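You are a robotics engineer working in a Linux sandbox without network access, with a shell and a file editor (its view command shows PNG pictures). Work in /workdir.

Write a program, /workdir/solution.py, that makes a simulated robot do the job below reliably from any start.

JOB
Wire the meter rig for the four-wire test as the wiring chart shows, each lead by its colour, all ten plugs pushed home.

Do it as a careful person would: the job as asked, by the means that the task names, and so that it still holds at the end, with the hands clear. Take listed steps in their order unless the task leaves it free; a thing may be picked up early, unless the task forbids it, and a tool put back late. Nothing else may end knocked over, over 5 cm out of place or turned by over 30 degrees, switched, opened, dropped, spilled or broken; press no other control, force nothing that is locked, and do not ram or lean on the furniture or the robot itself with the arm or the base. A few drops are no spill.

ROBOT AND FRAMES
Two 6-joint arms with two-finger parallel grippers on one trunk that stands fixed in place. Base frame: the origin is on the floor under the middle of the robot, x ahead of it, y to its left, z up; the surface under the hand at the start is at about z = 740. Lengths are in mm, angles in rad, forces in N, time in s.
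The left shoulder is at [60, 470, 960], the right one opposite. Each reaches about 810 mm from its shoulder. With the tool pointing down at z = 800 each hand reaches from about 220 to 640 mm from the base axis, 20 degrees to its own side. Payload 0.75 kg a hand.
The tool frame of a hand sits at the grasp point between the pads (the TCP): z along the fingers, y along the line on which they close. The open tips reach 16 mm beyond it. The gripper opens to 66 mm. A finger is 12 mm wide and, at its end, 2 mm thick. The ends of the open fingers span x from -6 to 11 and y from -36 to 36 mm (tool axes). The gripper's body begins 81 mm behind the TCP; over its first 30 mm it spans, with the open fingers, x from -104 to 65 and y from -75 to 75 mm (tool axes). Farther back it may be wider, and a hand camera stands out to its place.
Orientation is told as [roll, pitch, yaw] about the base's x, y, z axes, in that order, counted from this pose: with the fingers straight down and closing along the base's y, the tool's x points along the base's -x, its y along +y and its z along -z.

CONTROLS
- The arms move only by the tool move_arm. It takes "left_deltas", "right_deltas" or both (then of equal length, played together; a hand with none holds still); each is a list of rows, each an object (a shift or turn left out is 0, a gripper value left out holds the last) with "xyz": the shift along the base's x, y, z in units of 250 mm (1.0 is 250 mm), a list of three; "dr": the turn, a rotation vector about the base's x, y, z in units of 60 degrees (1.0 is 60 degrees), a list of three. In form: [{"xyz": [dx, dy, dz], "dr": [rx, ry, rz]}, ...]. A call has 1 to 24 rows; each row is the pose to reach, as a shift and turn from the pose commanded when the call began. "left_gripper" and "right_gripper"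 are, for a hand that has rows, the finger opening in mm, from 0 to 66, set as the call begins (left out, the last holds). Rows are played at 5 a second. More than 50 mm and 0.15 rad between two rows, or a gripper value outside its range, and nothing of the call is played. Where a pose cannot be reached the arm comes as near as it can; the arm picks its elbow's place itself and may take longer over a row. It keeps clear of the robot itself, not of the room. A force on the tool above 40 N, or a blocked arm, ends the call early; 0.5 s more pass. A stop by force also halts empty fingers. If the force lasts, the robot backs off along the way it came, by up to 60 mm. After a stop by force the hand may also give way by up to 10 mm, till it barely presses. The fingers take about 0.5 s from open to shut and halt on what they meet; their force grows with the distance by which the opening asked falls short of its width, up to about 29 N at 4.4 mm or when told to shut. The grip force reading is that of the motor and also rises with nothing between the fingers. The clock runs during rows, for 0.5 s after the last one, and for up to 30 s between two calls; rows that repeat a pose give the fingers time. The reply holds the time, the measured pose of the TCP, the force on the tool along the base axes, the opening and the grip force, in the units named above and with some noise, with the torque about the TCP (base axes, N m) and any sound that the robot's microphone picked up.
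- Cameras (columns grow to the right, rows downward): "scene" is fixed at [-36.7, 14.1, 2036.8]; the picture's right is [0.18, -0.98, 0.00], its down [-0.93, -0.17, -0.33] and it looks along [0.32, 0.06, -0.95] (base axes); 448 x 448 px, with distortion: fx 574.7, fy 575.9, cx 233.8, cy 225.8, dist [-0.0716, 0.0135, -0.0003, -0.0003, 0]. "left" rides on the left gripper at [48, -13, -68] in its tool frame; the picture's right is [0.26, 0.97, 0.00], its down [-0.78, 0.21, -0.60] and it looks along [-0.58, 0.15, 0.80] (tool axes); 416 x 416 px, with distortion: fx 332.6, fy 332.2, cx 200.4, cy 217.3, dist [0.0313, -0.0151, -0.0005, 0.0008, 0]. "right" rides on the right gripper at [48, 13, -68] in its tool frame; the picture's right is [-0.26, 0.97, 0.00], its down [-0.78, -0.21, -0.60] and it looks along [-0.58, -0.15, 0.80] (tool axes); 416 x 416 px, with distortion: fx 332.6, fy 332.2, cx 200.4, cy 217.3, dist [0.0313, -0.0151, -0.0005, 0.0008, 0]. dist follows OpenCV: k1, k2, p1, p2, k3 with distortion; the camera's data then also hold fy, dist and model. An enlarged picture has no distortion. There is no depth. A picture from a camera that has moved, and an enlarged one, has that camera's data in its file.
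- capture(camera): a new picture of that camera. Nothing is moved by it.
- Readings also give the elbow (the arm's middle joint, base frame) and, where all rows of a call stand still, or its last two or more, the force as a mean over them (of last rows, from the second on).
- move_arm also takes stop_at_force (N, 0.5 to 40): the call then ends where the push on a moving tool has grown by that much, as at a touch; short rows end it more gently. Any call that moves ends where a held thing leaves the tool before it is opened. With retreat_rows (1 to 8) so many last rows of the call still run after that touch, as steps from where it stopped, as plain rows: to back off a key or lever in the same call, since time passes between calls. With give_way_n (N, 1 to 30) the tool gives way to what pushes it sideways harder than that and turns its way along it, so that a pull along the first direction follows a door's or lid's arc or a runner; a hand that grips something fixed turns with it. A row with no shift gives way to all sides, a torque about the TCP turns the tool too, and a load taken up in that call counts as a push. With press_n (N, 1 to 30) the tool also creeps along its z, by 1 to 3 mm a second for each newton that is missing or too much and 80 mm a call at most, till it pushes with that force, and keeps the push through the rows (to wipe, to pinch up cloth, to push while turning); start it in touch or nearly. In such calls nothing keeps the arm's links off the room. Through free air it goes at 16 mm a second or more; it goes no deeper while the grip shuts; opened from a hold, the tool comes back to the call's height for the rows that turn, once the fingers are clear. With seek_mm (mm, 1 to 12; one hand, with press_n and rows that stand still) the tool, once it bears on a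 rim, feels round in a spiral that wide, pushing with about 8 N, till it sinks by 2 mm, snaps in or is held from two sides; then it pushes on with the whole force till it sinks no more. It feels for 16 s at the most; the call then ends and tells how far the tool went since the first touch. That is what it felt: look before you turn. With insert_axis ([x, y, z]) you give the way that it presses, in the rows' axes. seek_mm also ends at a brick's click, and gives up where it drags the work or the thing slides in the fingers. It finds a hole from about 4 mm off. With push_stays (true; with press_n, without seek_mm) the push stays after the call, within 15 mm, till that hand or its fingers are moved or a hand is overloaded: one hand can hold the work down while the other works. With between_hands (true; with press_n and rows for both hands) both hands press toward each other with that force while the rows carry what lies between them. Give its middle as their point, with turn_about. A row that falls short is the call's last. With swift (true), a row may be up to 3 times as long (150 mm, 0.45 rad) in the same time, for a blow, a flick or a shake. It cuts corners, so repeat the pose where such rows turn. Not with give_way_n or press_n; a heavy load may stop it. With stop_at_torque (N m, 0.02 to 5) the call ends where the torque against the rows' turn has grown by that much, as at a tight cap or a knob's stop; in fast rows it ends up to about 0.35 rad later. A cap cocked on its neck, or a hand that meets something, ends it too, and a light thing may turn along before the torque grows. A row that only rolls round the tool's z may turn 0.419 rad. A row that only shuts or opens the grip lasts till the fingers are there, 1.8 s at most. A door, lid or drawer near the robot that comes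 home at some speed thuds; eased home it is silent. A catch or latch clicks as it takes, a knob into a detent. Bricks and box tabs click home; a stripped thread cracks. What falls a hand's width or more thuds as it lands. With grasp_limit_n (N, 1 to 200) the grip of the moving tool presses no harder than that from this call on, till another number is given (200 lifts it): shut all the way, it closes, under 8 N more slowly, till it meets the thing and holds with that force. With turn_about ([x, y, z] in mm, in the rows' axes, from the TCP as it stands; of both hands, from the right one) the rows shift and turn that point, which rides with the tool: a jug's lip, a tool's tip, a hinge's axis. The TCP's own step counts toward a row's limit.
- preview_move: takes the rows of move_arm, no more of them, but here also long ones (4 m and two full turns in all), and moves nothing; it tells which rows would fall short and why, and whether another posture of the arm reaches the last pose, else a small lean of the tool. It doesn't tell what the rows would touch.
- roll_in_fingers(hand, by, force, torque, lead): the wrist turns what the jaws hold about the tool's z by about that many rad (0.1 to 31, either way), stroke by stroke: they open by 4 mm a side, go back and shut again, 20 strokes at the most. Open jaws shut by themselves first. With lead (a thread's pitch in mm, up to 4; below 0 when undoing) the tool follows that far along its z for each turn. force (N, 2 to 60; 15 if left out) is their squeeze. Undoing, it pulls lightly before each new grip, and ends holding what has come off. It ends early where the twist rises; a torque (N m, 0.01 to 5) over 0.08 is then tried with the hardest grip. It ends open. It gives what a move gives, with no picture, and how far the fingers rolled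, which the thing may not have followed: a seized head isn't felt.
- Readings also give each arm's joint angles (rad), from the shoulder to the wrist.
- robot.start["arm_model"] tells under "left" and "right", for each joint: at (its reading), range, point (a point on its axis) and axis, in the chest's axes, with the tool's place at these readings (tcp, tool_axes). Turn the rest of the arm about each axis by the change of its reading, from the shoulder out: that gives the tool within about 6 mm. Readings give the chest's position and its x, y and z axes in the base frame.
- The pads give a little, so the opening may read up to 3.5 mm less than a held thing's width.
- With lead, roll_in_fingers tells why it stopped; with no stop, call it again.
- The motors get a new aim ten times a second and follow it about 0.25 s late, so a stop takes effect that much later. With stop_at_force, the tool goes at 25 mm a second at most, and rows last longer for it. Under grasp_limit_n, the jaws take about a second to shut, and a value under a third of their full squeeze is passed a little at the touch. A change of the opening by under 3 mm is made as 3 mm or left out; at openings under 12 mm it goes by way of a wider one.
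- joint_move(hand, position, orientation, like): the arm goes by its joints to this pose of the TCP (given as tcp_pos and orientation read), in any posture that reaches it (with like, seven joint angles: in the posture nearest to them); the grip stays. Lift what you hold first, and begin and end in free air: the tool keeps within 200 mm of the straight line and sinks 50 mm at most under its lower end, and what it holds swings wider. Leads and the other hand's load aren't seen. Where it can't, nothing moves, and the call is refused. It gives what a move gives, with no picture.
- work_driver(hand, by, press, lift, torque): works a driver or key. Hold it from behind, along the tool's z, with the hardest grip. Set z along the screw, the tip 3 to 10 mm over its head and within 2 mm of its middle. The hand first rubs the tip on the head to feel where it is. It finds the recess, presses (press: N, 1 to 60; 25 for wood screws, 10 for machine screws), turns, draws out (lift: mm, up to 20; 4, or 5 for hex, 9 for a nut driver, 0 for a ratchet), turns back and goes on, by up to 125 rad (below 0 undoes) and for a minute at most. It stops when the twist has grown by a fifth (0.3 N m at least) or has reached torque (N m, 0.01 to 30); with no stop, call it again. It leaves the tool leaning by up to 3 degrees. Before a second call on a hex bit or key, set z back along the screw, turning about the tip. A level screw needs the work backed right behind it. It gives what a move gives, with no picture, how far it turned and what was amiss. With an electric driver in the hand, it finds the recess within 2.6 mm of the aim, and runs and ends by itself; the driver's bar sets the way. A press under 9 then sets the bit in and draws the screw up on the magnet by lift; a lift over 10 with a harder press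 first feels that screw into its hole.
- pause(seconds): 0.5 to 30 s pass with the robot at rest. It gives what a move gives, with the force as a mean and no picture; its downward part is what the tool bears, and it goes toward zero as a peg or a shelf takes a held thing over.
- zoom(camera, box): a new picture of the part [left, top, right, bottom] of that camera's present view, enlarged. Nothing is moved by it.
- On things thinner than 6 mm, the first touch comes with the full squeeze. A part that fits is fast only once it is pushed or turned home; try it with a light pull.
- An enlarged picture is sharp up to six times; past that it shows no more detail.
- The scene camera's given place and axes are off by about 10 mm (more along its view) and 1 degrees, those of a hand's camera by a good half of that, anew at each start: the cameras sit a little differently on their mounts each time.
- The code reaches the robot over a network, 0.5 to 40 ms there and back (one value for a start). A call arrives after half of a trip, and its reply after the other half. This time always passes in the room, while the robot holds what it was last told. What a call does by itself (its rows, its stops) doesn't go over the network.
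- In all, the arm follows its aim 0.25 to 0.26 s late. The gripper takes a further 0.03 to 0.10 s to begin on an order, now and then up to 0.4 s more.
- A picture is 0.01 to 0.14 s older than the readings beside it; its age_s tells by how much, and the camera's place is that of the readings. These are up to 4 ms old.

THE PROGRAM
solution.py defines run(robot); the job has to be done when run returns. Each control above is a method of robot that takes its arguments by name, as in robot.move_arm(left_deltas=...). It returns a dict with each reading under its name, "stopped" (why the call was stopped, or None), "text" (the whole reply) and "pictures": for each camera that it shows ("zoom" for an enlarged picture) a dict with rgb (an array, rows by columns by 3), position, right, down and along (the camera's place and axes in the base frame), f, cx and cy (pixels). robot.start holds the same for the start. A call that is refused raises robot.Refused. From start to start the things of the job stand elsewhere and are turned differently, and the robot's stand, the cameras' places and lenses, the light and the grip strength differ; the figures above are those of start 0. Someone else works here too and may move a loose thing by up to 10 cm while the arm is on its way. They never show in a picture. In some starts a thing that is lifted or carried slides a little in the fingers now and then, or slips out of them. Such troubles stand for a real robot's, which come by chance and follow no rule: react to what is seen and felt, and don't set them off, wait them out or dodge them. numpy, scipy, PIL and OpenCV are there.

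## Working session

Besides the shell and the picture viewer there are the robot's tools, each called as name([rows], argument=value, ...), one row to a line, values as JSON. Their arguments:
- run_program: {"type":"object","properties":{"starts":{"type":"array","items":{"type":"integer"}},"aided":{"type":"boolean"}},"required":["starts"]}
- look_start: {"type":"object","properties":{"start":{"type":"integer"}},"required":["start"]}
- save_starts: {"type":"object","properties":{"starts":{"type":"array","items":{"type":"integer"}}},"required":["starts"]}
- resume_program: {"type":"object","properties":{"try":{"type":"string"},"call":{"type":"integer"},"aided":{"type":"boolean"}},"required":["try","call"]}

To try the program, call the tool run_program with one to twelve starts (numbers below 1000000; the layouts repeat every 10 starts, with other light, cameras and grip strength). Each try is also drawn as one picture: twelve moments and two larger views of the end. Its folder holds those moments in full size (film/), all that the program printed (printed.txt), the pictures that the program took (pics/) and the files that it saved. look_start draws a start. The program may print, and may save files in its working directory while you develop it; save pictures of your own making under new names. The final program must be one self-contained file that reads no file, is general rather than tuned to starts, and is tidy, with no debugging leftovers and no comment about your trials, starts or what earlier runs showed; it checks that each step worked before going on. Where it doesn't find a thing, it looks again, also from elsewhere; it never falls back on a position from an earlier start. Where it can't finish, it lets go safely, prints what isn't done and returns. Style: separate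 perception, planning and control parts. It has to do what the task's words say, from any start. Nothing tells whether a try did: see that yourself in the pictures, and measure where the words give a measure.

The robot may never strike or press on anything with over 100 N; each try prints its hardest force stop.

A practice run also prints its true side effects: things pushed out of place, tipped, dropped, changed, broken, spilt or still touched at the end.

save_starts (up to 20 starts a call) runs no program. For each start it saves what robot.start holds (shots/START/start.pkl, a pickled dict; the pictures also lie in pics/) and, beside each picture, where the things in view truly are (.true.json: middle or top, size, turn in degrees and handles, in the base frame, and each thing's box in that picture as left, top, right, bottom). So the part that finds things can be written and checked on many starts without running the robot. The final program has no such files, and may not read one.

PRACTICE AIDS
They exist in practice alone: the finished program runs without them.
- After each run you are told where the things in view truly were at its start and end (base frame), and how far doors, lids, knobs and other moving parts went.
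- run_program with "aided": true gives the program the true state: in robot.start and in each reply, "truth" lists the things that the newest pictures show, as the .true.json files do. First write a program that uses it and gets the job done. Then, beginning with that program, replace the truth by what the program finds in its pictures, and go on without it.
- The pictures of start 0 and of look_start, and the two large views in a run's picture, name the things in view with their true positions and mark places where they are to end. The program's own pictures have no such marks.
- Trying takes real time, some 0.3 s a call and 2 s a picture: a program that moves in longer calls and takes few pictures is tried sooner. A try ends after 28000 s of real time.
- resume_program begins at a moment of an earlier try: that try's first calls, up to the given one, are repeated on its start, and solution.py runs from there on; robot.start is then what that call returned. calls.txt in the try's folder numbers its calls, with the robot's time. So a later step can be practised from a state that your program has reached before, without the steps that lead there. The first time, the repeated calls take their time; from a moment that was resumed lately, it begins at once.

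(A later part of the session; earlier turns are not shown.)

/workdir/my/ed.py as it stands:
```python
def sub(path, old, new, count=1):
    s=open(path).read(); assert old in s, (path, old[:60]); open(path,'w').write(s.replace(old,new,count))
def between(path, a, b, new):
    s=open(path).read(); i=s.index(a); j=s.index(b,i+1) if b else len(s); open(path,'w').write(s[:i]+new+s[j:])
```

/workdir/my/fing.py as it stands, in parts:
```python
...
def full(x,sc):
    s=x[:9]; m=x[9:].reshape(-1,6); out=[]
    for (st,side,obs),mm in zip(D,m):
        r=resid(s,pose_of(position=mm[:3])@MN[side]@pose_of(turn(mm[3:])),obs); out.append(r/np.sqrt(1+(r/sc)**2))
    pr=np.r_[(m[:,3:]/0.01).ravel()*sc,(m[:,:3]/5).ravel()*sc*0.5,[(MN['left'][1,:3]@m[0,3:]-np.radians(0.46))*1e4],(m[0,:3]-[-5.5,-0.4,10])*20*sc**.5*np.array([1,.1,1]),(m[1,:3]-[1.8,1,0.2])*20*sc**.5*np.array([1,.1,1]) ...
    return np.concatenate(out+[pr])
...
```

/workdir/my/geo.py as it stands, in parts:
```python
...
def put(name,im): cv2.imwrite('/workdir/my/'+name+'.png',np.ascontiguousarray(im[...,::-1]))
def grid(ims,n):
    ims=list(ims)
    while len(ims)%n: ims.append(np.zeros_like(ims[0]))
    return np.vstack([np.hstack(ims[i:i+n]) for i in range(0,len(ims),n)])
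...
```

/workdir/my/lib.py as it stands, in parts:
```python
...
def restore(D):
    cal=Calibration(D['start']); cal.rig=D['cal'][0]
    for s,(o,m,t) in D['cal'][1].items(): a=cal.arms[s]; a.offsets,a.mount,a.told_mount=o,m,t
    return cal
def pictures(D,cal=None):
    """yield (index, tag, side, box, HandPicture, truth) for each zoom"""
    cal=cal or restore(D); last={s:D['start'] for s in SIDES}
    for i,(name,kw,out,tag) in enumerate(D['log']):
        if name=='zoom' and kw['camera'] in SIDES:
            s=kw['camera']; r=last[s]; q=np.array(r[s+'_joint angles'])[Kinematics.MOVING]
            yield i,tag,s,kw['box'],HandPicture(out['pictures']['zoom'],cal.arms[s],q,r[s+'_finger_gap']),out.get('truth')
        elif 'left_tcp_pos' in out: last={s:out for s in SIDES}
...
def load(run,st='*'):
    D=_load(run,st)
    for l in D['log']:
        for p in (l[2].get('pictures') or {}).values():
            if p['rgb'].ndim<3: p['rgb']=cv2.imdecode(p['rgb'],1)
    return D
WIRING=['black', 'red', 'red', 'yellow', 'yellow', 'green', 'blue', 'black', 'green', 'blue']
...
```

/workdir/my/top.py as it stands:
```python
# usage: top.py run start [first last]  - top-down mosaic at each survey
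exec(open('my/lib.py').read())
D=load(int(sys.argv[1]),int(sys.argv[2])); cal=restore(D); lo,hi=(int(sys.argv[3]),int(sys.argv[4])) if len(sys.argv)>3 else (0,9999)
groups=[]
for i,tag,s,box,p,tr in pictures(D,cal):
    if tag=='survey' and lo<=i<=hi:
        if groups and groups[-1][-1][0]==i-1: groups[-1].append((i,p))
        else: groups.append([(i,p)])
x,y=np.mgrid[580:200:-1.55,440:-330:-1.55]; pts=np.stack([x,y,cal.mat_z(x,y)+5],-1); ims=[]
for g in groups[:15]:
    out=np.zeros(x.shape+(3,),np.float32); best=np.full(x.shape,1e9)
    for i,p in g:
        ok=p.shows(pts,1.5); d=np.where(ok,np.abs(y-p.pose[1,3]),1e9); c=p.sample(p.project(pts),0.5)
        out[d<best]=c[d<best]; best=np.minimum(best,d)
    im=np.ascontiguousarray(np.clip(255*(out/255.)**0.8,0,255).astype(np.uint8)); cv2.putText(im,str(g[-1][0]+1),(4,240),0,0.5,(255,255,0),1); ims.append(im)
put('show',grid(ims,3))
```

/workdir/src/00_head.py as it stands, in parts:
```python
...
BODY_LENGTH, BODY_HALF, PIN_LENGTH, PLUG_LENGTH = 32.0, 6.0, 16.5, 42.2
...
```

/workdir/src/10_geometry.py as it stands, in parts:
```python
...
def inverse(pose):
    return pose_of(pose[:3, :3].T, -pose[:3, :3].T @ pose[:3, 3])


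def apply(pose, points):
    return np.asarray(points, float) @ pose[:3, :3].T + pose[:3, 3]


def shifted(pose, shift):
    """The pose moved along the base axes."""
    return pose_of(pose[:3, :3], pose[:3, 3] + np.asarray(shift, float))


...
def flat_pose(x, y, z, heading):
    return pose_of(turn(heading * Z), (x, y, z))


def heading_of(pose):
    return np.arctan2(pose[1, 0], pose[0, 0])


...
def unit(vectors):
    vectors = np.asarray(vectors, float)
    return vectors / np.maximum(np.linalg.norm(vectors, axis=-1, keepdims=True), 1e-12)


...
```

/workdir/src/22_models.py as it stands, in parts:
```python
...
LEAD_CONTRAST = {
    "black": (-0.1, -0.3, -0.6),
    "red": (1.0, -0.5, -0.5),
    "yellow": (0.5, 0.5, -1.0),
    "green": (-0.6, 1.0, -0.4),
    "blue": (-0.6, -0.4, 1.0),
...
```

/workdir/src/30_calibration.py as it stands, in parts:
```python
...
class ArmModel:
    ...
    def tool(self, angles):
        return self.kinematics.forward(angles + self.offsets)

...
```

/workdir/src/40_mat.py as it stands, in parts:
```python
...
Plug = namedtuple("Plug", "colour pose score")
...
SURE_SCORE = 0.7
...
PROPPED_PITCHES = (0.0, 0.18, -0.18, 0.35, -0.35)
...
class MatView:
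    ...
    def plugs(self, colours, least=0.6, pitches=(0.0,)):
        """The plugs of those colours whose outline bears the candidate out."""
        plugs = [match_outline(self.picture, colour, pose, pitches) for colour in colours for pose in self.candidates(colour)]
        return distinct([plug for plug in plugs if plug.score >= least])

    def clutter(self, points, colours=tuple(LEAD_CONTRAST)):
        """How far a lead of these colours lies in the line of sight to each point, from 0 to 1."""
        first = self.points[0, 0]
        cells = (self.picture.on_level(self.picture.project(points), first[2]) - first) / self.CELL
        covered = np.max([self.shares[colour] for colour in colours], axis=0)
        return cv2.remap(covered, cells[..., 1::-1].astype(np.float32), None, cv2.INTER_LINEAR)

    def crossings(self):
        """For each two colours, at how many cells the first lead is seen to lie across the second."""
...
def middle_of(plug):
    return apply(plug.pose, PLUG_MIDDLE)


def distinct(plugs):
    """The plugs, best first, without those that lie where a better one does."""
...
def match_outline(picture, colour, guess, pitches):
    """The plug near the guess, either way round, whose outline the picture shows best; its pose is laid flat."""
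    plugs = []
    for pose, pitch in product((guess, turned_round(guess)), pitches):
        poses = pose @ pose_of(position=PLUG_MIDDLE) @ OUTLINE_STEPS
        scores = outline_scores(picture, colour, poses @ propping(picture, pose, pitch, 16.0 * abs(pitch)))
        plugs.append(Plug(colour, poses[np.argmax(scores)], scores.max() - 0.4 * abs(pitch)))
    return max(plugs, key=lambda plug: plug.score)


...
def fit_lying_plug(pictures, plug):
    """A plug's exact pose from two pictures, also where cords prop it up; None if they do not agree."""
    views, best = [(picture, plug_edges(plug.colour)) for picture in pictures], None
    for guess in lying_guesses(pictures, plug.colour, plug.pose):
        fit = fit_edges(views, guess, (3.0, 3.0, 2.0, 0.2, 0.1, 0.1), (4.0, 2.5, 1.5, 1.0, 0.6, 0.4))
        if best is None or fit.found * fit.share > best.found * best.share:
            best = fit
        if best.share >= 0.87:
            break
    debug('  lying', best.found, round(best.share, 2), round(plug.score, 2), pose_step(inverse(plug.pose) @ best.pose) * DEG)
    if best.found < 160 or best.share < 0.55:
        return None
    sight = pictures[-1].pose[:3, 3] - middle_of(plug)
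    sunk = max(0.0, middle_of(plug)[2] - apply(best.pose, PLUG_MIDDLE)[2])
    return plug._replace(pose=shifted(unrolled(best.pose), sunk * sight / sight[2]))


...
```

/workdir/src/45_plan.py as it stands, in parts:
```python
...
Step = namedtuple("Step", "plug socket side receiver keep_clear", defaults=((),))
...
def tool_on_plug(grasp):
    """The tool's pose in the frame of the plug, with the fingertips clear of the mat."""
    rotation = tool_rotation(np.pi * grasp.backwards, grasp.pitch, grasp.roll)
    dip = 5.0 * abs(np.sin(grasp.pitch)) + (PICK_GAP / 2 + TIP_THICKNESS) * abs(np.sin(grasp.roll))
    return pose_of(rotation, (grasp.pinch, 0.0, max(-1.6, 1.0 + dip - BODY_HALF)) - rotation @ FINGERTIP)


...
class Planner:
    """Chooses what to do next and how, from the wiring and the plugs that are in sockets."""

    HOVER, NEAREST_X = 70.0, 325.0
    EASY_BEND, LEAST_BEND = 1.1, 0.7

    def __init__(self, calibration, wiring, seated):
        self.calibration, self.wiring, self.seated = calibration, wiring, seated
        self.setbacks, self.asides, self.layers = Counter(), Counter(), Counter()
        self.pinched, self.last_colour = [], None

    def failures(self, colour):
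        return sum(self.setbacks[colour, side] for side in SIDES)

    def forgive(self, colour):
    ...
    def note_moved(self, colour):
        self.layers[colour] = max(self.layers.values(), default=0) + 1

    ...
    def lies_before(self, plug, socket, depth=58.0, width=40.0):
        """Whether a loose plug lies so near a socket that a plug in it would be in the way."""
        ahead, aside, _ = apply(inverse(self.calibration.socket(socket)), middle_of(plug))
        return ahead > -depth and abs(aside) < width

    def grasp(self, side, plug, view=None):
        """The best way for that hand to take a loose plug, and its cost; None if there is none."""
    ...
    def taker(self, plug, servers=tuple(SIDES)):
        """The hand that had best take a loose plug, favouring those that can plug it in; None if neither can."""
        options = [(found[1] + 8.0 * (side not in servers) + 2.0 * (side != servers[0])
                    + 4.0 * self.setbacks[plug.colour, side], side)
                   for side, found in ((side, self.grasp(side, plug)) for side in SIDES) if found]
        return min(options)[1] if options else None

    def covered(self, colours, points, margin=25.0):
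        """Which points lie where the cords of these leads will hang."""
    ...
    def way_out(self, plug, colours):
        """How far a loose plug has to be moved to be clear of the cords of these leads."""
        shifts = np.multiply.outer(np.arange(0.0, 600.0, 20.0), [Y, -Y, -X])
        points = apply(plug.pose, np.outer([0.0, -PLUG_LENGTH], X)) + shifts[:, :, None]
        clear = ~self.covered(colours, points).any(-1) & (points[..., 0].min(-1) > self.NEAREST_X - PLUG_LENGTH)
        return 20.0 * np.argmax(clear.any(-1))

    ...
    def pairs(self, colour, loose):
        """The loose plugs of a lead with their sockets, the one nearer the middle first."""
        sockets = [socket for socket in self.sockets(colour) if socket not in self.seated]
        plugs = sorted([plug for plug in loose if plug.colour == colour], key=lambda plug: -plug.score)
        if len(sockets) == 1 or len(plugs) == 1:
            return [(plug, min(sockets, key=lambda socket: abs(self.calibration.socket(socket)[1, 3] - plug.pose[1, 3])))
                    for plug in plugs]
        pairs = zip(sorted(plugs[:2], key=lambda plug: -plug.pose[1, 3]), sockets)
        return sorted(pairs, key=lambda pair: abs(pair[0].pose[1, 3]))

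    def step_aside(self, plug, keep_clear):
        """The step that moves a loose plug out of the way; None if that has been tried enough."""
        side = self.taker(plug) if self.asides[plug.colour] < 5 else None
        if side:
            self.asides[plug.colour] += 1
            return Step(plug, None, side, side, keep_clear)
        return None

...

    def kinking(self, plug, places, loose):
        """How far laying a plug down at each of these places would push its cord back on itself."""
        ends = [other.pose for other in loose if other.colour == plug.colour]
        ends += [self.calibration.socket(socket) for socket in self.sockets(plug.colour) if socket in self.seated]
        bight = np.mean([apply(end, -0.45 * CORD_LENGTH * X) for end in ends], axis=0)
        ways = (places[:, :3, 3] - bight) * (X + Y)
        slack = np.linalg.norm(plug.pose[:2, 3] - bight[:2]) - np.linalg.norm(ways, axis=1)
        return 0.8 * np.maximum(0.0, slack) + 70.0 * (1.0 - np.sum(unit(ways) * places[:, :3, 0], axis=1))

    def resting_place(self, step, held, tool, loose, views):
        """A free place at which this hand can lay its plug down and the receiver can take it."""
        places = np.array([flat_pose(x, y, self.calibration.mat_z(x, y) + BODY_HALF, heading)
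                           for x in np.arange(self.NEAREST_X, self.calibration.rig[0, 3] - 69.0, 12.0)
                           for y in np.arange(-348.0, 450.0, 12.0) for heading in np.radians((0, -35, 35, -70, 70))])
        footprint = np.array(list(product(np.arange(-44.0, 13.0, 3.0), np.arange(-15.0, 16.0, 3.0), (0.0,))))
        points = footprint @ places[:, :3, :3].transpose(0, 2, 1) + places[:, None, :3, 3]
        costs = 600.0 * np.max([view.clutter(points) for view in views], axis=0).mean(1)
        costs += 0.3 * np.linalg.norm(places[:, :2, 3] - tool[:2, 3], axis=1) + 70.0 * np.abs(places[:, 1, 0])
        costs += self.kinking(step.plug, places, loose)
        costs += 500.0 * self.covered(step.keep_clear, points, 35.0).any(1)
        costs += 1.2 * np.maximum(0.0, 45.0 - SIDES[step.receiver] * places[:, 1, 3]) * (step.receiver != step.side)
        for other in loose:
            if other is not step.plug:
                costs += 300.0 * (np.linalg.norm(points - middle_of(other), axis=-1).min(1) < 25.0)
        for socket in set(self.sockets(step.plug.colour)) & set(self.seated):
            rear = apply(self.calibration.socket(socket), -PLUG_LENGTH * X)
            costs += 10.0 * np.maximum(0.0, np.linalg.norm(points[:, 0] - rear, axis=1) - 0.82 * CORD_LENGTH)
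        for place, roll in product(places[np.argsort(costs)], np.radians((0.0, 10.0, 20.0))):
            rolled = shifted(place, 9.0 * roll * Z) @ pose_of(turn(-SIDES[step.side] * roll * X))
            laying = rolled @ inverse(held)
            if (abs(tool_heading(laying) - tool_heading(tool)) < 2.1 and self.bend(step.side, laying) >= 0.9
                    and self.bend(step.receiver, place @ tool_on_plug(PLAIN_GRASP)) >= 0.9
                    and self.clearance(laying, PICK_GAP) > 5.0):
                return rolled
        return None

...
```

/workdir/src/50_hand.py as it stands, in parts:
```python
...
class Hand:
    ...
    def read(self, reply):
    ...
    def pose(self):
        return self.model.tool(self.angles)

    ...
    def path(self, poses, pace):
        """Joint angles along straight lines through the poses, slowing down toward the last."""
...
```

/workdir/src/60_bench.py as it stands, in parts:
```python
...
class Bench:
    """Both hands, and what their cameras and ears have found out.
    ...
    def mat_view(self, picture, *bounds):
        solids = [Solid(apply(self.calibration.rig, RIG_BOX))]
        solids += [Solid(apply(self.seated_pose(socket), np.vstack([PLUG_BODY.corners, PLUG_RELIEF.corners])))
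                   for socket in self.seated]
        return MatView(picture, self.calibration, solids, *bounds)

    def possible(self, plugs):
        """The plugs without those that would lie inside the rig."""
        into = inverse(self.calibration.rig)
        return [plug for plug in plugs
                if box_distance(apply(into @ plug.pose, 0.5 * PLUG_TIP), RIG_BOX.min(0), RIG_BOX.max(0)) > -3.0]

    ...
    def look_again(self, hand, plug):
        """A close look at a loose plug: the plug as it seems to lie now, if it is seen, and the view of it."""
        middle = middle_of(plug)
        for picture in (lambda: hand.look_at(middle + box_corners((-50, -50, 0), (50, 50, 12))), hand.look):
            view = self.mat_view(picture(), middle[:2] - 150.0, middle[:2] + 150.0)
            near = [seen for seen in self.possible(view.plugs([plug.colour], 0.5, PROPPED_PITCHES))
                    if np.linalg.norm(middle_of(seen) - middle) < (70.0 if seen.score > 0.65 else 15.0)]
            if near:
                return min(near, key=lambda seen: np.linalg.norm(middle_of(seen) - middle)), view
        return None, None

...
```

View /workdir/my/show.png

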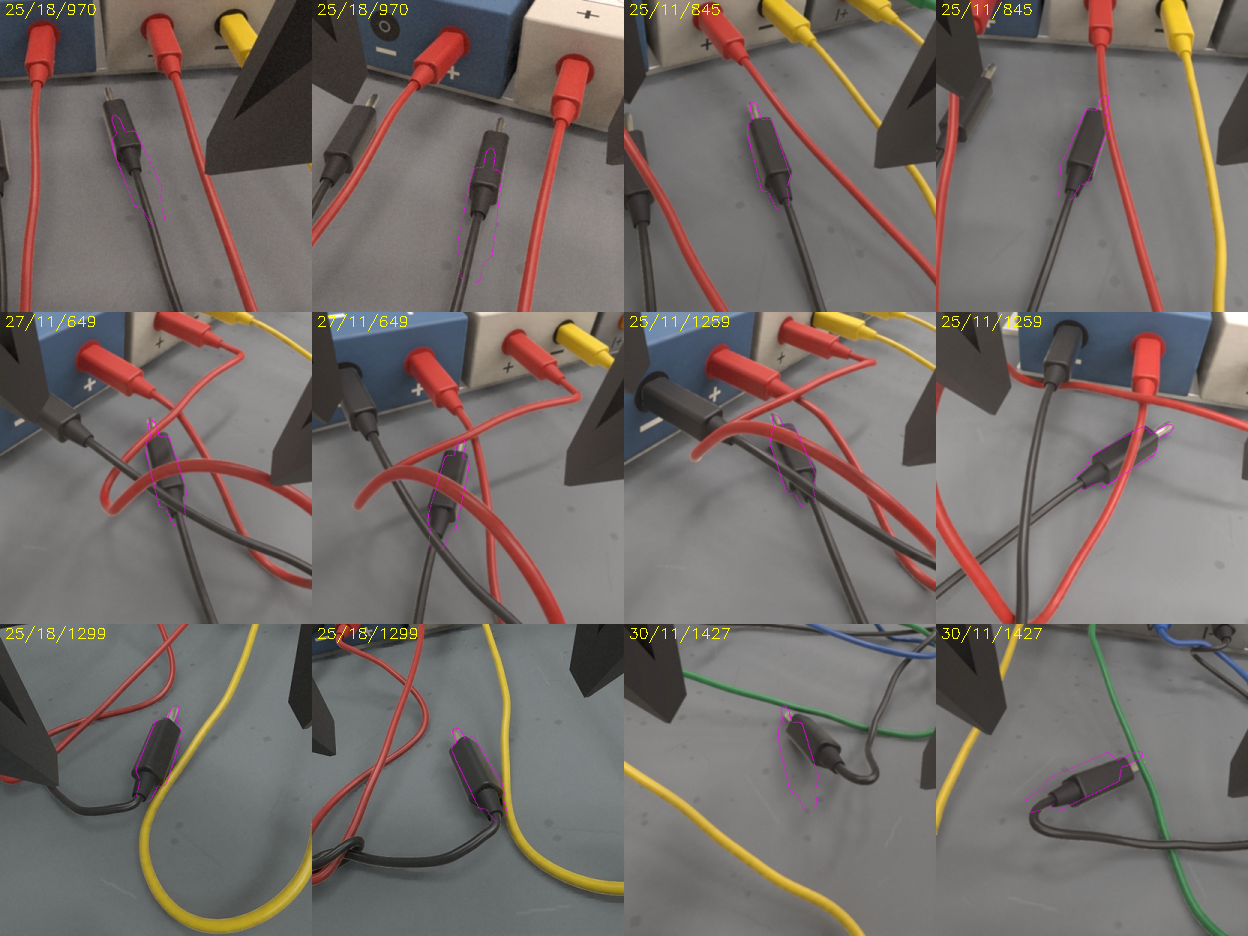

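```bash
cd /workdir && python3 - <<'E'
exec(open('my/ed.py').read())
p='src/40_mat.py'
sub(p,'best.found < 160 or best.share < 0.55','best.found < 160 or best.share < 0.5')
sub(p,'scores.max() - 0.4 * abs(pitch)','scores.max() - 0.3 * abs(pitch)')
between('src/60_bench.py','''            near = [seen for seen in self.possible(view.plugs([plug.colour], 0.5''','''        return None, None''','''            near = [(seen.score - np.linalg.norm(middle_of(seen) - middle) / 150.0, seen)
                    for seen in self.possible(view.plugs([plug.colour], 0.4, PROPPED_PITCHES))]
            likeness, seen = max(near, key=lambda pair: pair[0], default=(0.0, None))
            if likeness > 0.38:
                return seen, view
''')
E
sed -n '/def look_again/,/def see_held/p' src/60_bench.py; export OMP_NUM_THREADS=1 OPENBLAS_NUM_THREADS=1; python3 my/t_app.py
```

```text
    def look_again(self, hand, plug):
        """A close look at a loose plug: the plug as it seems to lie now, if it is seen, and the view of it."""
        middle = middle_of(plug)
        for picture in (lambda: hand.look_at(middle + box_corners((-50, -50, 0), (50, 50, 12))), hand.look):
            view = self.mat_view(picture(), middle[:2] - 150.0, middle[:2] + 150.0)
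            near = [(seen.score - np.linalg.norm(middle_of(seen) - middle) / 150.0, seen)
                    for seen in self.possible(view.plugs([plug.colour], 0.4, PROPPED_PITCHES))]
            likeness, seen = max(near, key=lambda pair: pair[0], default=(0.0, None))
            if likeness > 0.38:
                return seen, view
        return None, None

    def see_held(self, hand, colour, held):
423 none 1 bad 9 share<.65 24 414 s
24 1 853 yel 0 [0.87, 0.88] (534, 0.98) [-6. -0.  1. -1.  1.]
25 11 1259 bla 0 [None, 0.79] None None
27 11 591 bla 0 [0.79, 0.74] (403, 0.73) [-22.  33.   0.  49.   8.]
30 11 979 bla 0 [0.91, 0.61, 0.93] (412, 0.89) [  1.  -1.  -1. 180.   1.]
30 11 1021 bla 0 [0.93, 0.93] (399, 0.73) [  1.  -4.  -1. 177.   1.]
30 12 746 yel -1 [0.62, 0.71] (416, 0.79) [  -0.   -0.    1. -176.    0.]
30 12 1417 gre 0 [0.95, 0.86] (311, 0.59) [-1.  4.  3.  0.  8.]
30 12 1612 yel 0 [0.82, 0.77] (298, 0.58) [  -4.   -2.    1. -176.    6.]
31 29 1027 yel -2 [0.85, 0.87] (475, 0.97) [ 2.  0.  3.  1. -1.]
```

```bash
cd /workdir && python3 - <<'E'
exec(open('my/ed.py').read())
sub('src/60_bench.py','middle) / 150.0, seen)','middle) / 100.0, seen)')
sub('src/60_bench.py','likeness > 0.38','likeness > 0.33')
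E
python3 my/top.py 031 28 0 810; grep -h -e STEP -e cross runs/031_start28/dbg.txt | sed -n 1,20p | cut -c1-130; grep -c 'held None' runs/03[01]_*/dbg.txt | tr '\n' ' '
```

```text
[134] cross {}
[134] STEP take_step black [449. 253.] (None, 'left', 'left', {'red', 'blue', 'green'})
[168] cross {}
[168] STEP take_step black [457. 192.] (None, 'left', 'left', {'red', 'blue'})
[207] cross {}
[207] STEP take_step red [420. -60.] (1, 'left', 'left', ())
[270] cross {'red>blu': 22}
[270] STEP take_step red [410. -76.] (2, 'left', 'left', ())
[345] cross {}
[345] STEP take_step blue [379.  35.] (9, 'right', 'right', ())
[406] cross {}
[406] STEP take_step blue [400.  88.] (6, 'left', 'right', ())
[472] cross {}
[472] STEP take_step green [484. 303.] (None, 'left', 'left', {'black'})
[509] cross {}
[509] STEP take_step green [458. 362.] (None, 'left', 'right', ())
[552] cross {'gre>red': 12, 'gre>bla': 14}
[552] STEP take_step green [418. -69.] (8, 'right', 'right', ())
[608] cross {'gre>bla': 16}
[608] STEP take_step green [337. 170.] (5, 'left', 'left', ())
runs/030_start11/dbg.txt:0 runs/030_start12/dbg.txt:1 runs/030_start13/dbg.txt:0 runs/030_start18/dbg.txt:0 runs/030_start9/dbg.txt:0 runs/031_start21/dbg.txt:1 runs/031_start22/dbg.txt:0 runs/031_start28/dbg.txt:0 runs/031_start29/dbg.txt:0 
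```

View /workdir/my/show.png

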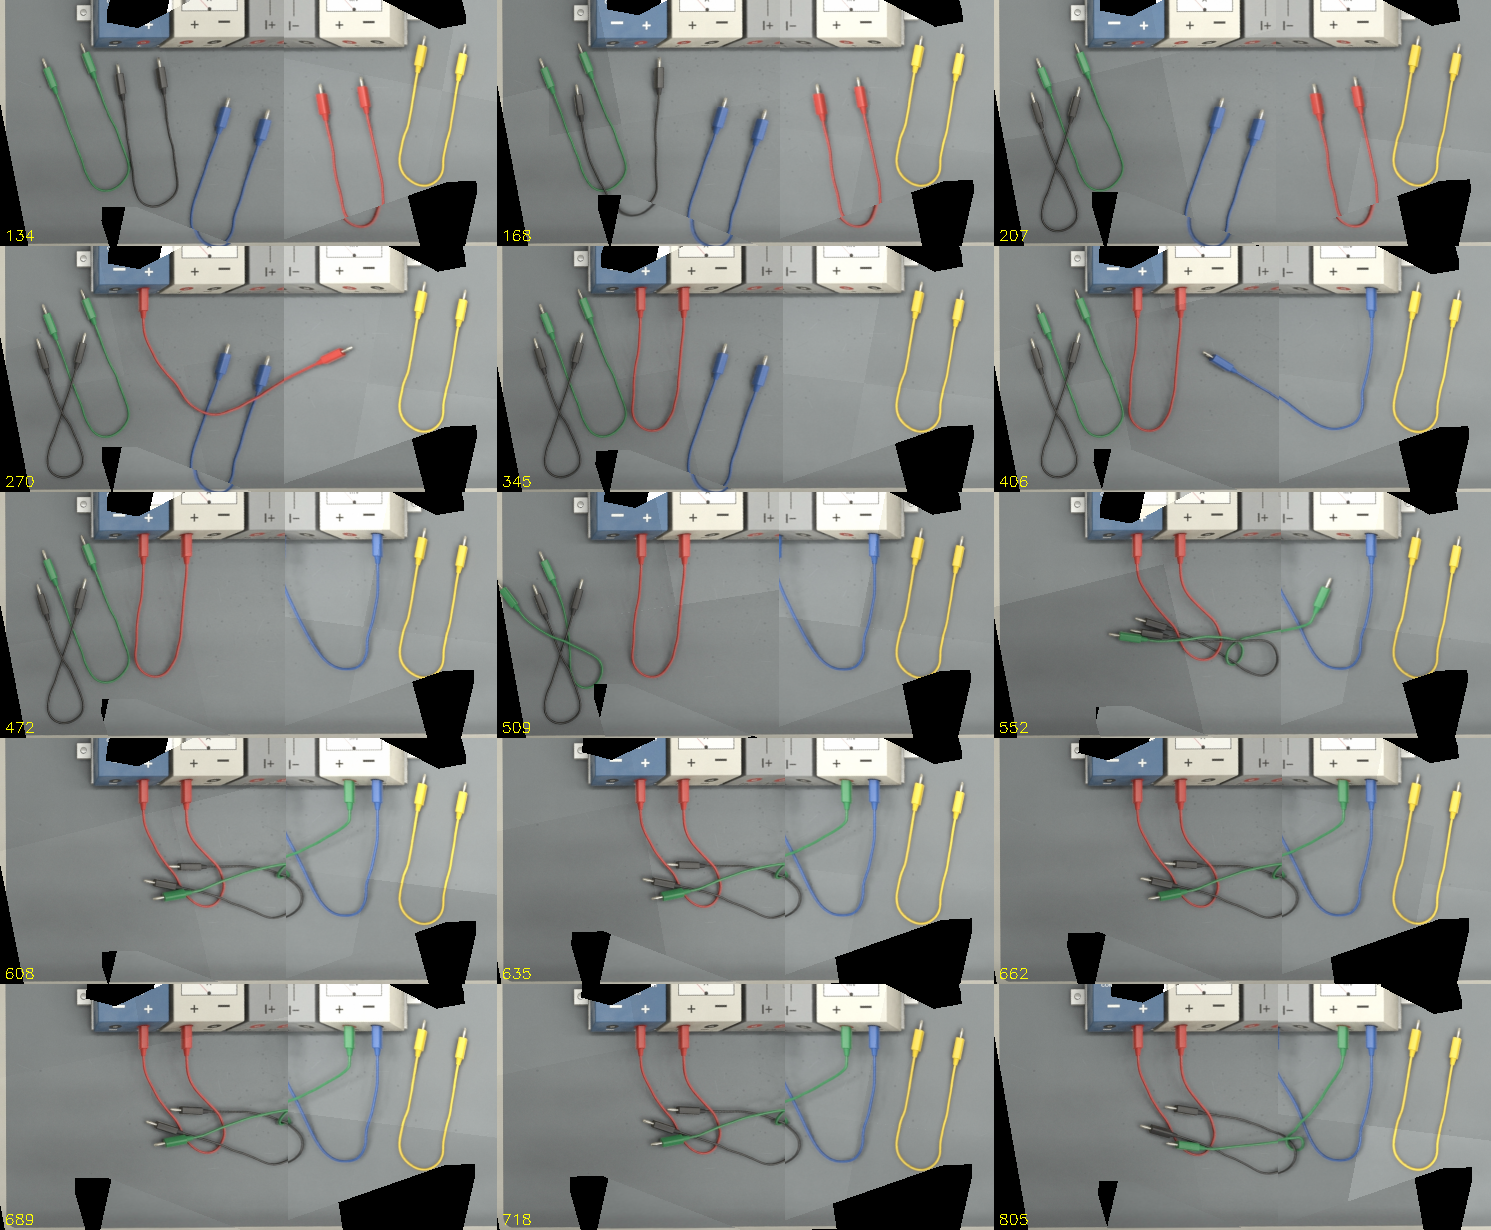

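```bash
cd /workdir && python3 - <<'E'
exec(open('my/ed.py').read())
p='src/45_plan.py'
between(p,'    def step_aside(','    def kinking(','''    def step_aside(self, plug, socket, order, loose):
        """The step that moves the outermost plug out of the way of this one's lead; None if none need be moved.

        A lead that is moved may land on its neighbour, so the neighbour gets out of its way first.
        """
        keep_clear, in_way = {plug.colour}, []
        for other in sorted(loose, key=lambda other: abs(other.pose[1, 3])):
            if other.colour == plug.colour:
                blocks = other is not plug and socket is not None and self.lies_before(other, socket)
            else:
                blocks = self.way_out(other, keep_clear - {other.colour}) > 0
            side = self.taker(other) if blocks and self.asides[other.colour] < self.MOST_ASIDES else None
            if side:
                earlier = order[:order.index(other.colour)]
                in_way.append(Step(other, None, side, side, keep_clear.union(earlier) - ({other.colour} - {plug.colour})))
                keep_clear.add(other.colour)
        if not in_way:
            return None
        self.asides[in_way[-1].plug.colour] += 1
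        return in_way[-1]

    def next_step(self, loose, crossings):
        """The most promising step; None if no loose plug is wanted and within reach."""
        sure = [plug for plug in loose if plug.score >= SURE_SCORE]
        for plugs in (sure, loose):
            order = self.order(plugs, crossings)
            for colour in order:
                for plug, socket in self.pairs(colour, plugs):
                    servers = self.servers(socket)
                    side = self.taker(plug, servers)
                    if side:
                        self.last_colour, socket = colour, socket if side in servers else None
                        return self.step_aside(plug, socket, order, sure) or Step(plug, socket, side, servers[0])
        return None

''')
sub(p,'''    EASY_BEND, LEAST_BEND = 1.1, 0.7
''','''    EASY_BEND, LEAST_BEND = 1.1, 0.7
    MOST_ASIDES = 5
''')
sub(p,'''        """The loose plugs of a lead with their sockets, the one nearer the middle first."""''','''        """The loose plugs of a lead with their sockets, the one nearer the middle first unless that keeps failing."""''')
sub(p,'''        return sorted(pairs, key=lambda pair: abs(pair[0].pose[1, 3]))''','''        return sorted(pairs, key=lambda pair: abs(pair[0].pose[1, 3]), reverse=self.failures(colour) % 3 == 2)''')
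sub(p,'''    def resting_place(self, step, held, tool, loose, views):''','''    def tangling(self, step, places, points, loose, views):
        """How far each of these places would lay a plug, given by points, or its cord across other things."""
        plug, middles = step.plug, points.mean(1)
        others = [colour for colour in LEAD_CONTRAST if colour != plug.colour]
        costs = 600.0 * np.max([view.clutter(points, others) for view in views], axis=0).mean(1)
        costs += 150.0 * np.max([view.clutter(points, [plug.colour]) for view in views], axis=0).mean(1)
        way = np.linspace(apply(plug.pose, -PLUG_LENGTH * X), places[:, :3, 3] - PLUG_LENGTH * places[:, :3, 0], 80, axis=1)
        for colour in {other.colour for other in loose} - {plug.colour}:
            costs += 90.0 * np.max([view.clutter(way, [colour]) for view in views], axis=(0, 2))
        for other in loose:
            if other is plug:
                continue
            middle = middle_of(other)
            costs += 300.0 * (np.linalg.norm(points - middle, axis=-1).min(1) < 25.0)
            if other.colour == plug.colour and other.score >= SURE_SCORE:
                costs += 150.0 * ((middles[:, 1] - middle[1]) * (middle_of(plug)[1] - middle[1]) < 0)
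                if self.way_out(other, step.keep_clear):
                    costs += 150.0 * self.covered(step.keep_clear, points, 75.0).any(1)
                else:
                    costs += 200.0 * self.covered(step.keep_clear, np.linspace(middle, middles, 12, axis=1)).any(1)
        return costs

    def resting_place(self, step, held, tool, loose, views):''')
sub(p,'''        costs = 600.0 * np.max([view.clutter(points) for view in views], axis=0).mean(1)
        costs += 0.3 * np.linalg.norm(places[:, :2, 3] - tool[:2, 3], axis=1) + 70.0 * np.abs(places[:, 1, 0])
        costs += self.kinking(step.plug, places, loose)
''','''        costs = 0.3 * np.linalg.norm(places[:, :2, 3] - tool[:2, 3], axis=1) + 70.0 * np.abs(places[:, 1, 0])
        costs += self.kinking(step.plug, places, loose) + self.tangling(step, places, points, loose, views)
''')
sub(p,'''        for other in loose:
            if other is not step.plug:
                costs += 300.0 * (np.linalg.norm(points - middle_of(other), axis=-1).min(1) < 25.0)
''','')
E
cat my/firsts.py | head -30; ls -d runs/*/ | tr '\n' ' ' | tail -c 900
```

```text
exec(open('my/lib.py').read())
ims=[]
for run,st in ((24,0),(24,1),(25,12),(24,3),(25,14),(25,15),(25,16),(24,7),(25,18),(30,9)):
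    D=load(run,st); cal=restore(D); g=[]
    for i,tag,s,box,p,tr in pictures(D,cal):
        if tag=='survey': g.append(p)
        if len(g)==8: break
    x,y=np.mgrid[540:200:-1.25,450:-330:-1.25]; pts=np.stack([x,y,cal.mat_z(x,y)+3],-1)
    out=np.zeros(x.shape+(3,),np.float32); best=np.full(x.shape,1e9)
    for p in g:
        ok=p.shows(pts,1.5); d=np.where(ok,np.abs(y-p.pose[1,3]),1e9); c=p.sample(p.project(pts),0.5)
        out[d<best]=c[d<best]; best=np.minimum(best,d)
    im=np.ascontiguousarray(np.clip(255*(out/255.)**0.8,0,255).astype(np.uint8)); cv2.putText(im,str(st),(4,260),0,0.5,(255,255,0),1); ims.append(im)
put('show',grid(ims,3))
09_start0/ runs/010_start0/ runs/011_start0/ runs/012_start0/ runs/013_start1/ runs/013_start14/ runs/013_start15/ runs/013_start17/ runs/013_start19/ runs/013_start2/ runs/013_start3/ runs/013_start6/ runs/014_start0/ runs/015_start0/ runs/016_start1/ runs/016_start3/ runs/016_start4/ runs/017_start4/ runs/018_start2/ runs/018_start5/ runs/018_start6/ runs/018_start7/ runs/018_start8/ runs/018_start9/ runs/019_start9/ runs/020_start9/ runs/021_start6/ runs/022_start2/ runs/023_start2/ runs/024_start0/ runs/024_start1/ runs/024_start3/ runs/024_start7/ runs/025_start11/ runs/025_start12/ runs/025_start14/ runs/025_start15/ runs/025_start16/ runs/025_start18/ runs/026_start12/ runs/027_start11/ runs/028_start11/ runs/029_start11/ runs/030_start11/ runs/030_start12/ runs/030_start13/ runs/030_start18/ runs/030_start9/ runs/031_start21/ runs/031_start22/ runs/031_start28/ runs/031_start29/ 
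```

```bash
cd /workdir && python3 - <<'E'
exec(open('my/ed.py').read())
p='src/45_plan.py'
between(p,'    def tangling(','    def resting_place(','''    def tangling(self, step, points, loose, views):
        """How far a plug, given by some of its points at each of many places, or its cord would lie across other things."""
        plug, middles = step.plug, points.mean(1)
        others = [colour for colour in LEAD_CONTRAST if colour != plug.colour]
        costs = sum(weight * np.max([view.clutter(points, colours) for view in views], axis=0).mean(1)
                    for weight, colours in ((600.0, others), (150.0, [plug.colour])))
        for other in loose:
            if other is plug or other.score < SURE_SCORE:
                continue
            middle, is_twin = middle_of(other), other.colour == plug.colour
            passes = (middles[:, 1] - middle[1]) * (middle_of(plug)[1] - middle[1]) < 0
            costs += (150.0 if is_twin else 45.0) * passes + 300.0 * (np.linalg.norm(points - middle, axis=-1).min(1) < 25.0)
            if is_twin and self.way_out(other, step.keep_clear):
                costs += 150.0 * self.covered(step.keep_clear, points, 75.0).any(1)
            elif is_twin:
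                costs += 200.0 * self.covered(step.keep_clear, np.linspace(middle, middles, 12, axis=1)).any(1)
        return costs

''')
sub(p,'self.tangling(step, places, points, loose, views)','self.tangling(step, points, loose, views)')
E
cat > my/mock.py <<'E'
# planner on a crude cord model: usage mock.py [layouts to draw]
import os
exec(open('my/lib.py').read())
if os.environ.get('SRC'):
    for f in sorted(glob.glob(os.environ['SRC']+'/*.py')): exec(compile(open(f).read(),f,'exec'))
import re
RGB=dict(black=(20,20,20),red=(220,50,50),yellow=(240,210,50),green=(40,170,90),blue=(60,100,220))
def firsts():
    if os.path.exists('my/first.pkl'): return pickle.load(open('my/first.pkl','rb'))
    out={}
    for run,st in ((24,0),(31,21),(31,22),(30,13),(25,14),(25,15),(25,16),(24,7),(31,28),(31,29)):
        D=load(run,st); cal=restore(D); b=Bench.__new__(Bench); b.calibration=cal; b.seated={}
        views=[b.mat_view(p) for i,tag,s,box,p,tr in pictures(D,cal) if tag=='survey'][:8] if 0 else []
        for i,tag,s,box,p,tr in pictures(D,cal):
            if tag=='survey': views.append(b.mat_view(p))
            if len(views)==8: break
        loose=[p for p in b.possible(distinct([p for v in views for p in v.plugs(set(WIRING))])) if p.score>.75]
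        cross=sum((v.crossings() for v in views),Counter())
        out[st%10]=(dict(D['start'],pictures={k:{a:c for a,c in v.items() if a!='rgb'} for k,v in D['start']['pictures'].items()}),D['cal'],[tuple(p) for p in loose],cross)
    pickle.dump(out,open('my/first.pkl','wb')); return out
N=40; SEG=390/(N-1)
class Lead:
    def __init__(s,colour,a,b):
        s.colour=colour; s.ends=[a,b]; s.fixed=[None,None]
        ra,rb=(apply(e,-42*X)[:2] for e in s.ends); d=-unit(a[:2,0]+b[:2,0]); w=np.linalg.norm(ra-rb); L=(390-w*np.pi/2)/2
        t=np.linspace(0,np.pi,12); m=(ra+rb)/2+L*d
        P=np.vstack([ra,m+np.outer(np.cos(t),(ra-rb)/2)+np.outer(np.sin(t),d*w/2),rb]); c=np.r_[0,np.cumsum(np.linalg.norm(np.diff(P,axis=0),axis=1))]
        s.P=np.stack([np.interp(np.linspace(0,c[-1],N),c,P[:,k]) for k in (0,1)],1)
    def move(s,k,pose,seat=None):
        P=s.P if k==0 else s.P[::-1]; r0=P[0].copy(); r1=apply(pose,-42*X)[:2]; far0=P[-1].copy()
        for t in np.linspace(0,1,120):
            for it in range(3):
                P[0]=r0+(r1-r0)*t
                if t>.9: P[1]=P[0]-SEG*pose[:2,0]
                P[1:-1]+=0.04*(P[:-2]+P[2:]-2*P[1:-1])
                for i in range(1,N): P[i]=P[i-1]+SEG*unit(P[i]-P[i-1])
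                if s.fixed[1-k] is not None or np.linalg.norm(P[-1]-far0)<2:
                    P[-1]=far0; P[-2]=far0-SEG*s.ends[1-k][:2,0]
                    for i in range(N-3,0,-1): P[i]=P[i+1]+SEG*unit(P[i]-P[i+1])
        s.ends[k]=pose; s.fixed[k]=seat
        if s.fixed[1-k] is None and np.linalg.norm(P[-1]-far0)>3:
            o=s.ends[1-k]; d=unit(unit(P[-1]-P[-3])+o[:2,0]*max(0,1-np.linalg.norm(P[-1]-far0)/60)*2); s.ends[1-k]=flat_pose(*(P[-1]+42*d),o[2,3],np.arctan2(d[1],d[0]))
def px(p): return np.stack([(520-p[...,1])/1.5,(560-p[...,0])/1.5],-1)
def paint(im,l,col):
    cv2.polylines(im,[px(l.P).astype(np.int32)],False,col,2)
    for e in l.ends: cv2.line(im,*[tuple(px(apply(e,x*X)).astype(int).tolist()) for x in (-32,-3)],col,7); cv2.line(im,*[tuple(px(apply(e,x*X)).astype(int).tolist()) for x in (-42,15)],col,2)
class View:
    def __init__(s,leads):
        s.m={}
        for l in leads: s.m[l.colour]=np.zeros((250,600),np.float32); paint(s.m[l.colour],l,1.0)
    def clutter(s,points,colours=tuple(RGB)): return cv2.remap(np.max([s.m[c] for c in colours],0),px(points).astype(np.float32),None,cv2.INTER_LINEAR)
def play(k):
    st,c,loose,cross=F[k]; cal=restore(dict(start=st,cal=c)); seated={}; pl=Planner(cal,WIRING,seated); ims=[]; out=[]
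    leads=[Lead(c,*[p[1] for p in loose if p[0]==c][:2]) for c in RGB]
    for n in range(30):
        L=[(Plug(l.colour,l.ends[i],.9),l,i) for l in leads for i in (0,1) if l.fixed[i] is None]
        if not L: break
        loose=[x[0] for x in L]; cr=Counter({(a,b):v for (a,b),v in cross.items() if not pl.layers[a] and not pl.layers[b]})
        step=pl.next_step(loose,cr)
        if not step: out.append('STUCK'); break
        _,l,i=[x for x in L if x[0] is step.plug][0]; g=pl.grasp(step.side,step.plug)[0]; pl.note_moved(l.colour); leads.remove(l); leads.append(l)
        name={'black':'K'}.get(l.colour,l.colour[0].upper())
        if step.socket is not None and not g.backwards: l.move(i,cal.socket(step.socket),step.socket); seated[step.socket]=0; out.append(f'{name}{step.socket}')
        else:
            place=pl.resting_place(step,inverse(tool_on_plug(g)),shifted(step.plug.pose@tool_on_plug(g),58*Z),loose,[View(leads)])
            l.move(i,flat_pose(*place[:3,3],heading_of(place))); out.append(f'{name}{"*" if step.keep_clear else ">"}')
        im=np.full((250,600,3),130,np.uint8)
        for s_ in range(10): cv2.circle(im,tuple(px(cal.socket(s_)[:3,3]).astype(int).tolist()),5,RGB[WIRING[s_]],1)
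        for l in leads: paint(im,l,RGB[l.colour])
        cv2.putText(im,f'{k}:{out[-1]}',(4,240),0,.6,(255,255,0),1); ims.append(cv2.resize(im,(390,162),interpolation=cv2.INTER_AREA))
    return out,ims
F=firsts()
from multiprocessing import Pool
cv2.setNumThreads(1)
with Pool(2) as p: R=p.map(play,range(10))
for k,(o,_) in enumerate(R): print(k,len(o),' '.join(o))
if sys.argv[1:]: put('show',grid([im for k in sys.argv[1:] for im in R[int(k)][1][:int(os.environ.get('N',8))]],4))
E
export OMP_NUM_THREADS=1 OPENBLAS_NUM_THREADS=1; SRC=src_bak31 python3 my/mock.py; python3 my/mock.py 1 2 8
```

```text
0 17 K* K* R1 R2 Y* B9 B6 G* K7 K0 G> G8 G5 Y> Y3 Y> Y4
1 17 K* K* R1 R2 B9 B6 G* K> K7 K0 G> G8 G5 Y> Y3 Y> Y4
2 18 K* B* Y> Y3 Y> Y4 K* R1 R2 B9 B6 G* K> K7 K0 G> G8 G5
3 17 K* K* R1 R2 Y* B9 B6 K> K7 K0 Y> Y3 Y> Y4 G> G8 G5
4 16 G* K* R1 R2 Y* B9 B6 K7 K0 G> G8 G5 Y> Y3 Y> Y4
5 17 K* K* R1 R2 B9 B6 G* G> G8 G5 K> K7 K0 Y> Y3 Y> Y4
6 16 K* K* R1 R> R2 B9 B6 G* K7 K0 G> G8 G5 Y> Y3 Y4
7 18 K* K* R1 R> R2 B9 B6 G* K> K7 K0 G> G8 G5 Y> Y3 Y> Y4
8 18 K* K* R1 R> R2 B9 B6 G* G> G8 G5 K> K7 K0 Y> Y3 Y> Y4
9 18 G* K* K* R1 R> R2 Y* B9 B6 G> G8 G5 K7 K0 Y> Y3 Y> Y4
0 18 G* K* K* R1 R2 Y* B9 B6 K> K7 K0 G> G8 G5 Y> Y3 Y> Y4
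1 17 G* K* K* R1 R2 B9 B6 K> K7 K0 G> G8 G5 Y> Y3 Y> Y4
2 19 G* K* K* R* R1 R2 B* Y> Y3 Y> Y4 B9 B6 K> K7 K0 G> G8 G5
3 17 K* K* R1 R2 B* Y> Y3 Y> Y4 B9 B6 K> K7 K0 G> G8 G5
4 16 G* K* R1 R2 Y* B9 B6 K7 K0 G> G8 G5 Y> Y3 Y> Y4
5 17 G* K* K* R1 R2 B9 B6 K> K7 K0 G> G8 G5 Y> Y3 Y> Y4
6 17 G* K* K* R1 R> R2 B9 B6 K> K7 K0 G> G8 G5 Y> Y3 Y4
7 17 G* K* R1 R> R2 B9 B6 K> K7 K0 G> G8 G5 Y> Y3 Y> Y4
8 18 G* K* K* R1 R> R2 B9 B6 K> K7 K0 G> G8 G5 Y> Y3 Y> Y4
9 19 G* K* K* R1 R> R2 B* Y> Y3 Y> Y4 B9 B6 K> K7 K0 G> G8 G5
```

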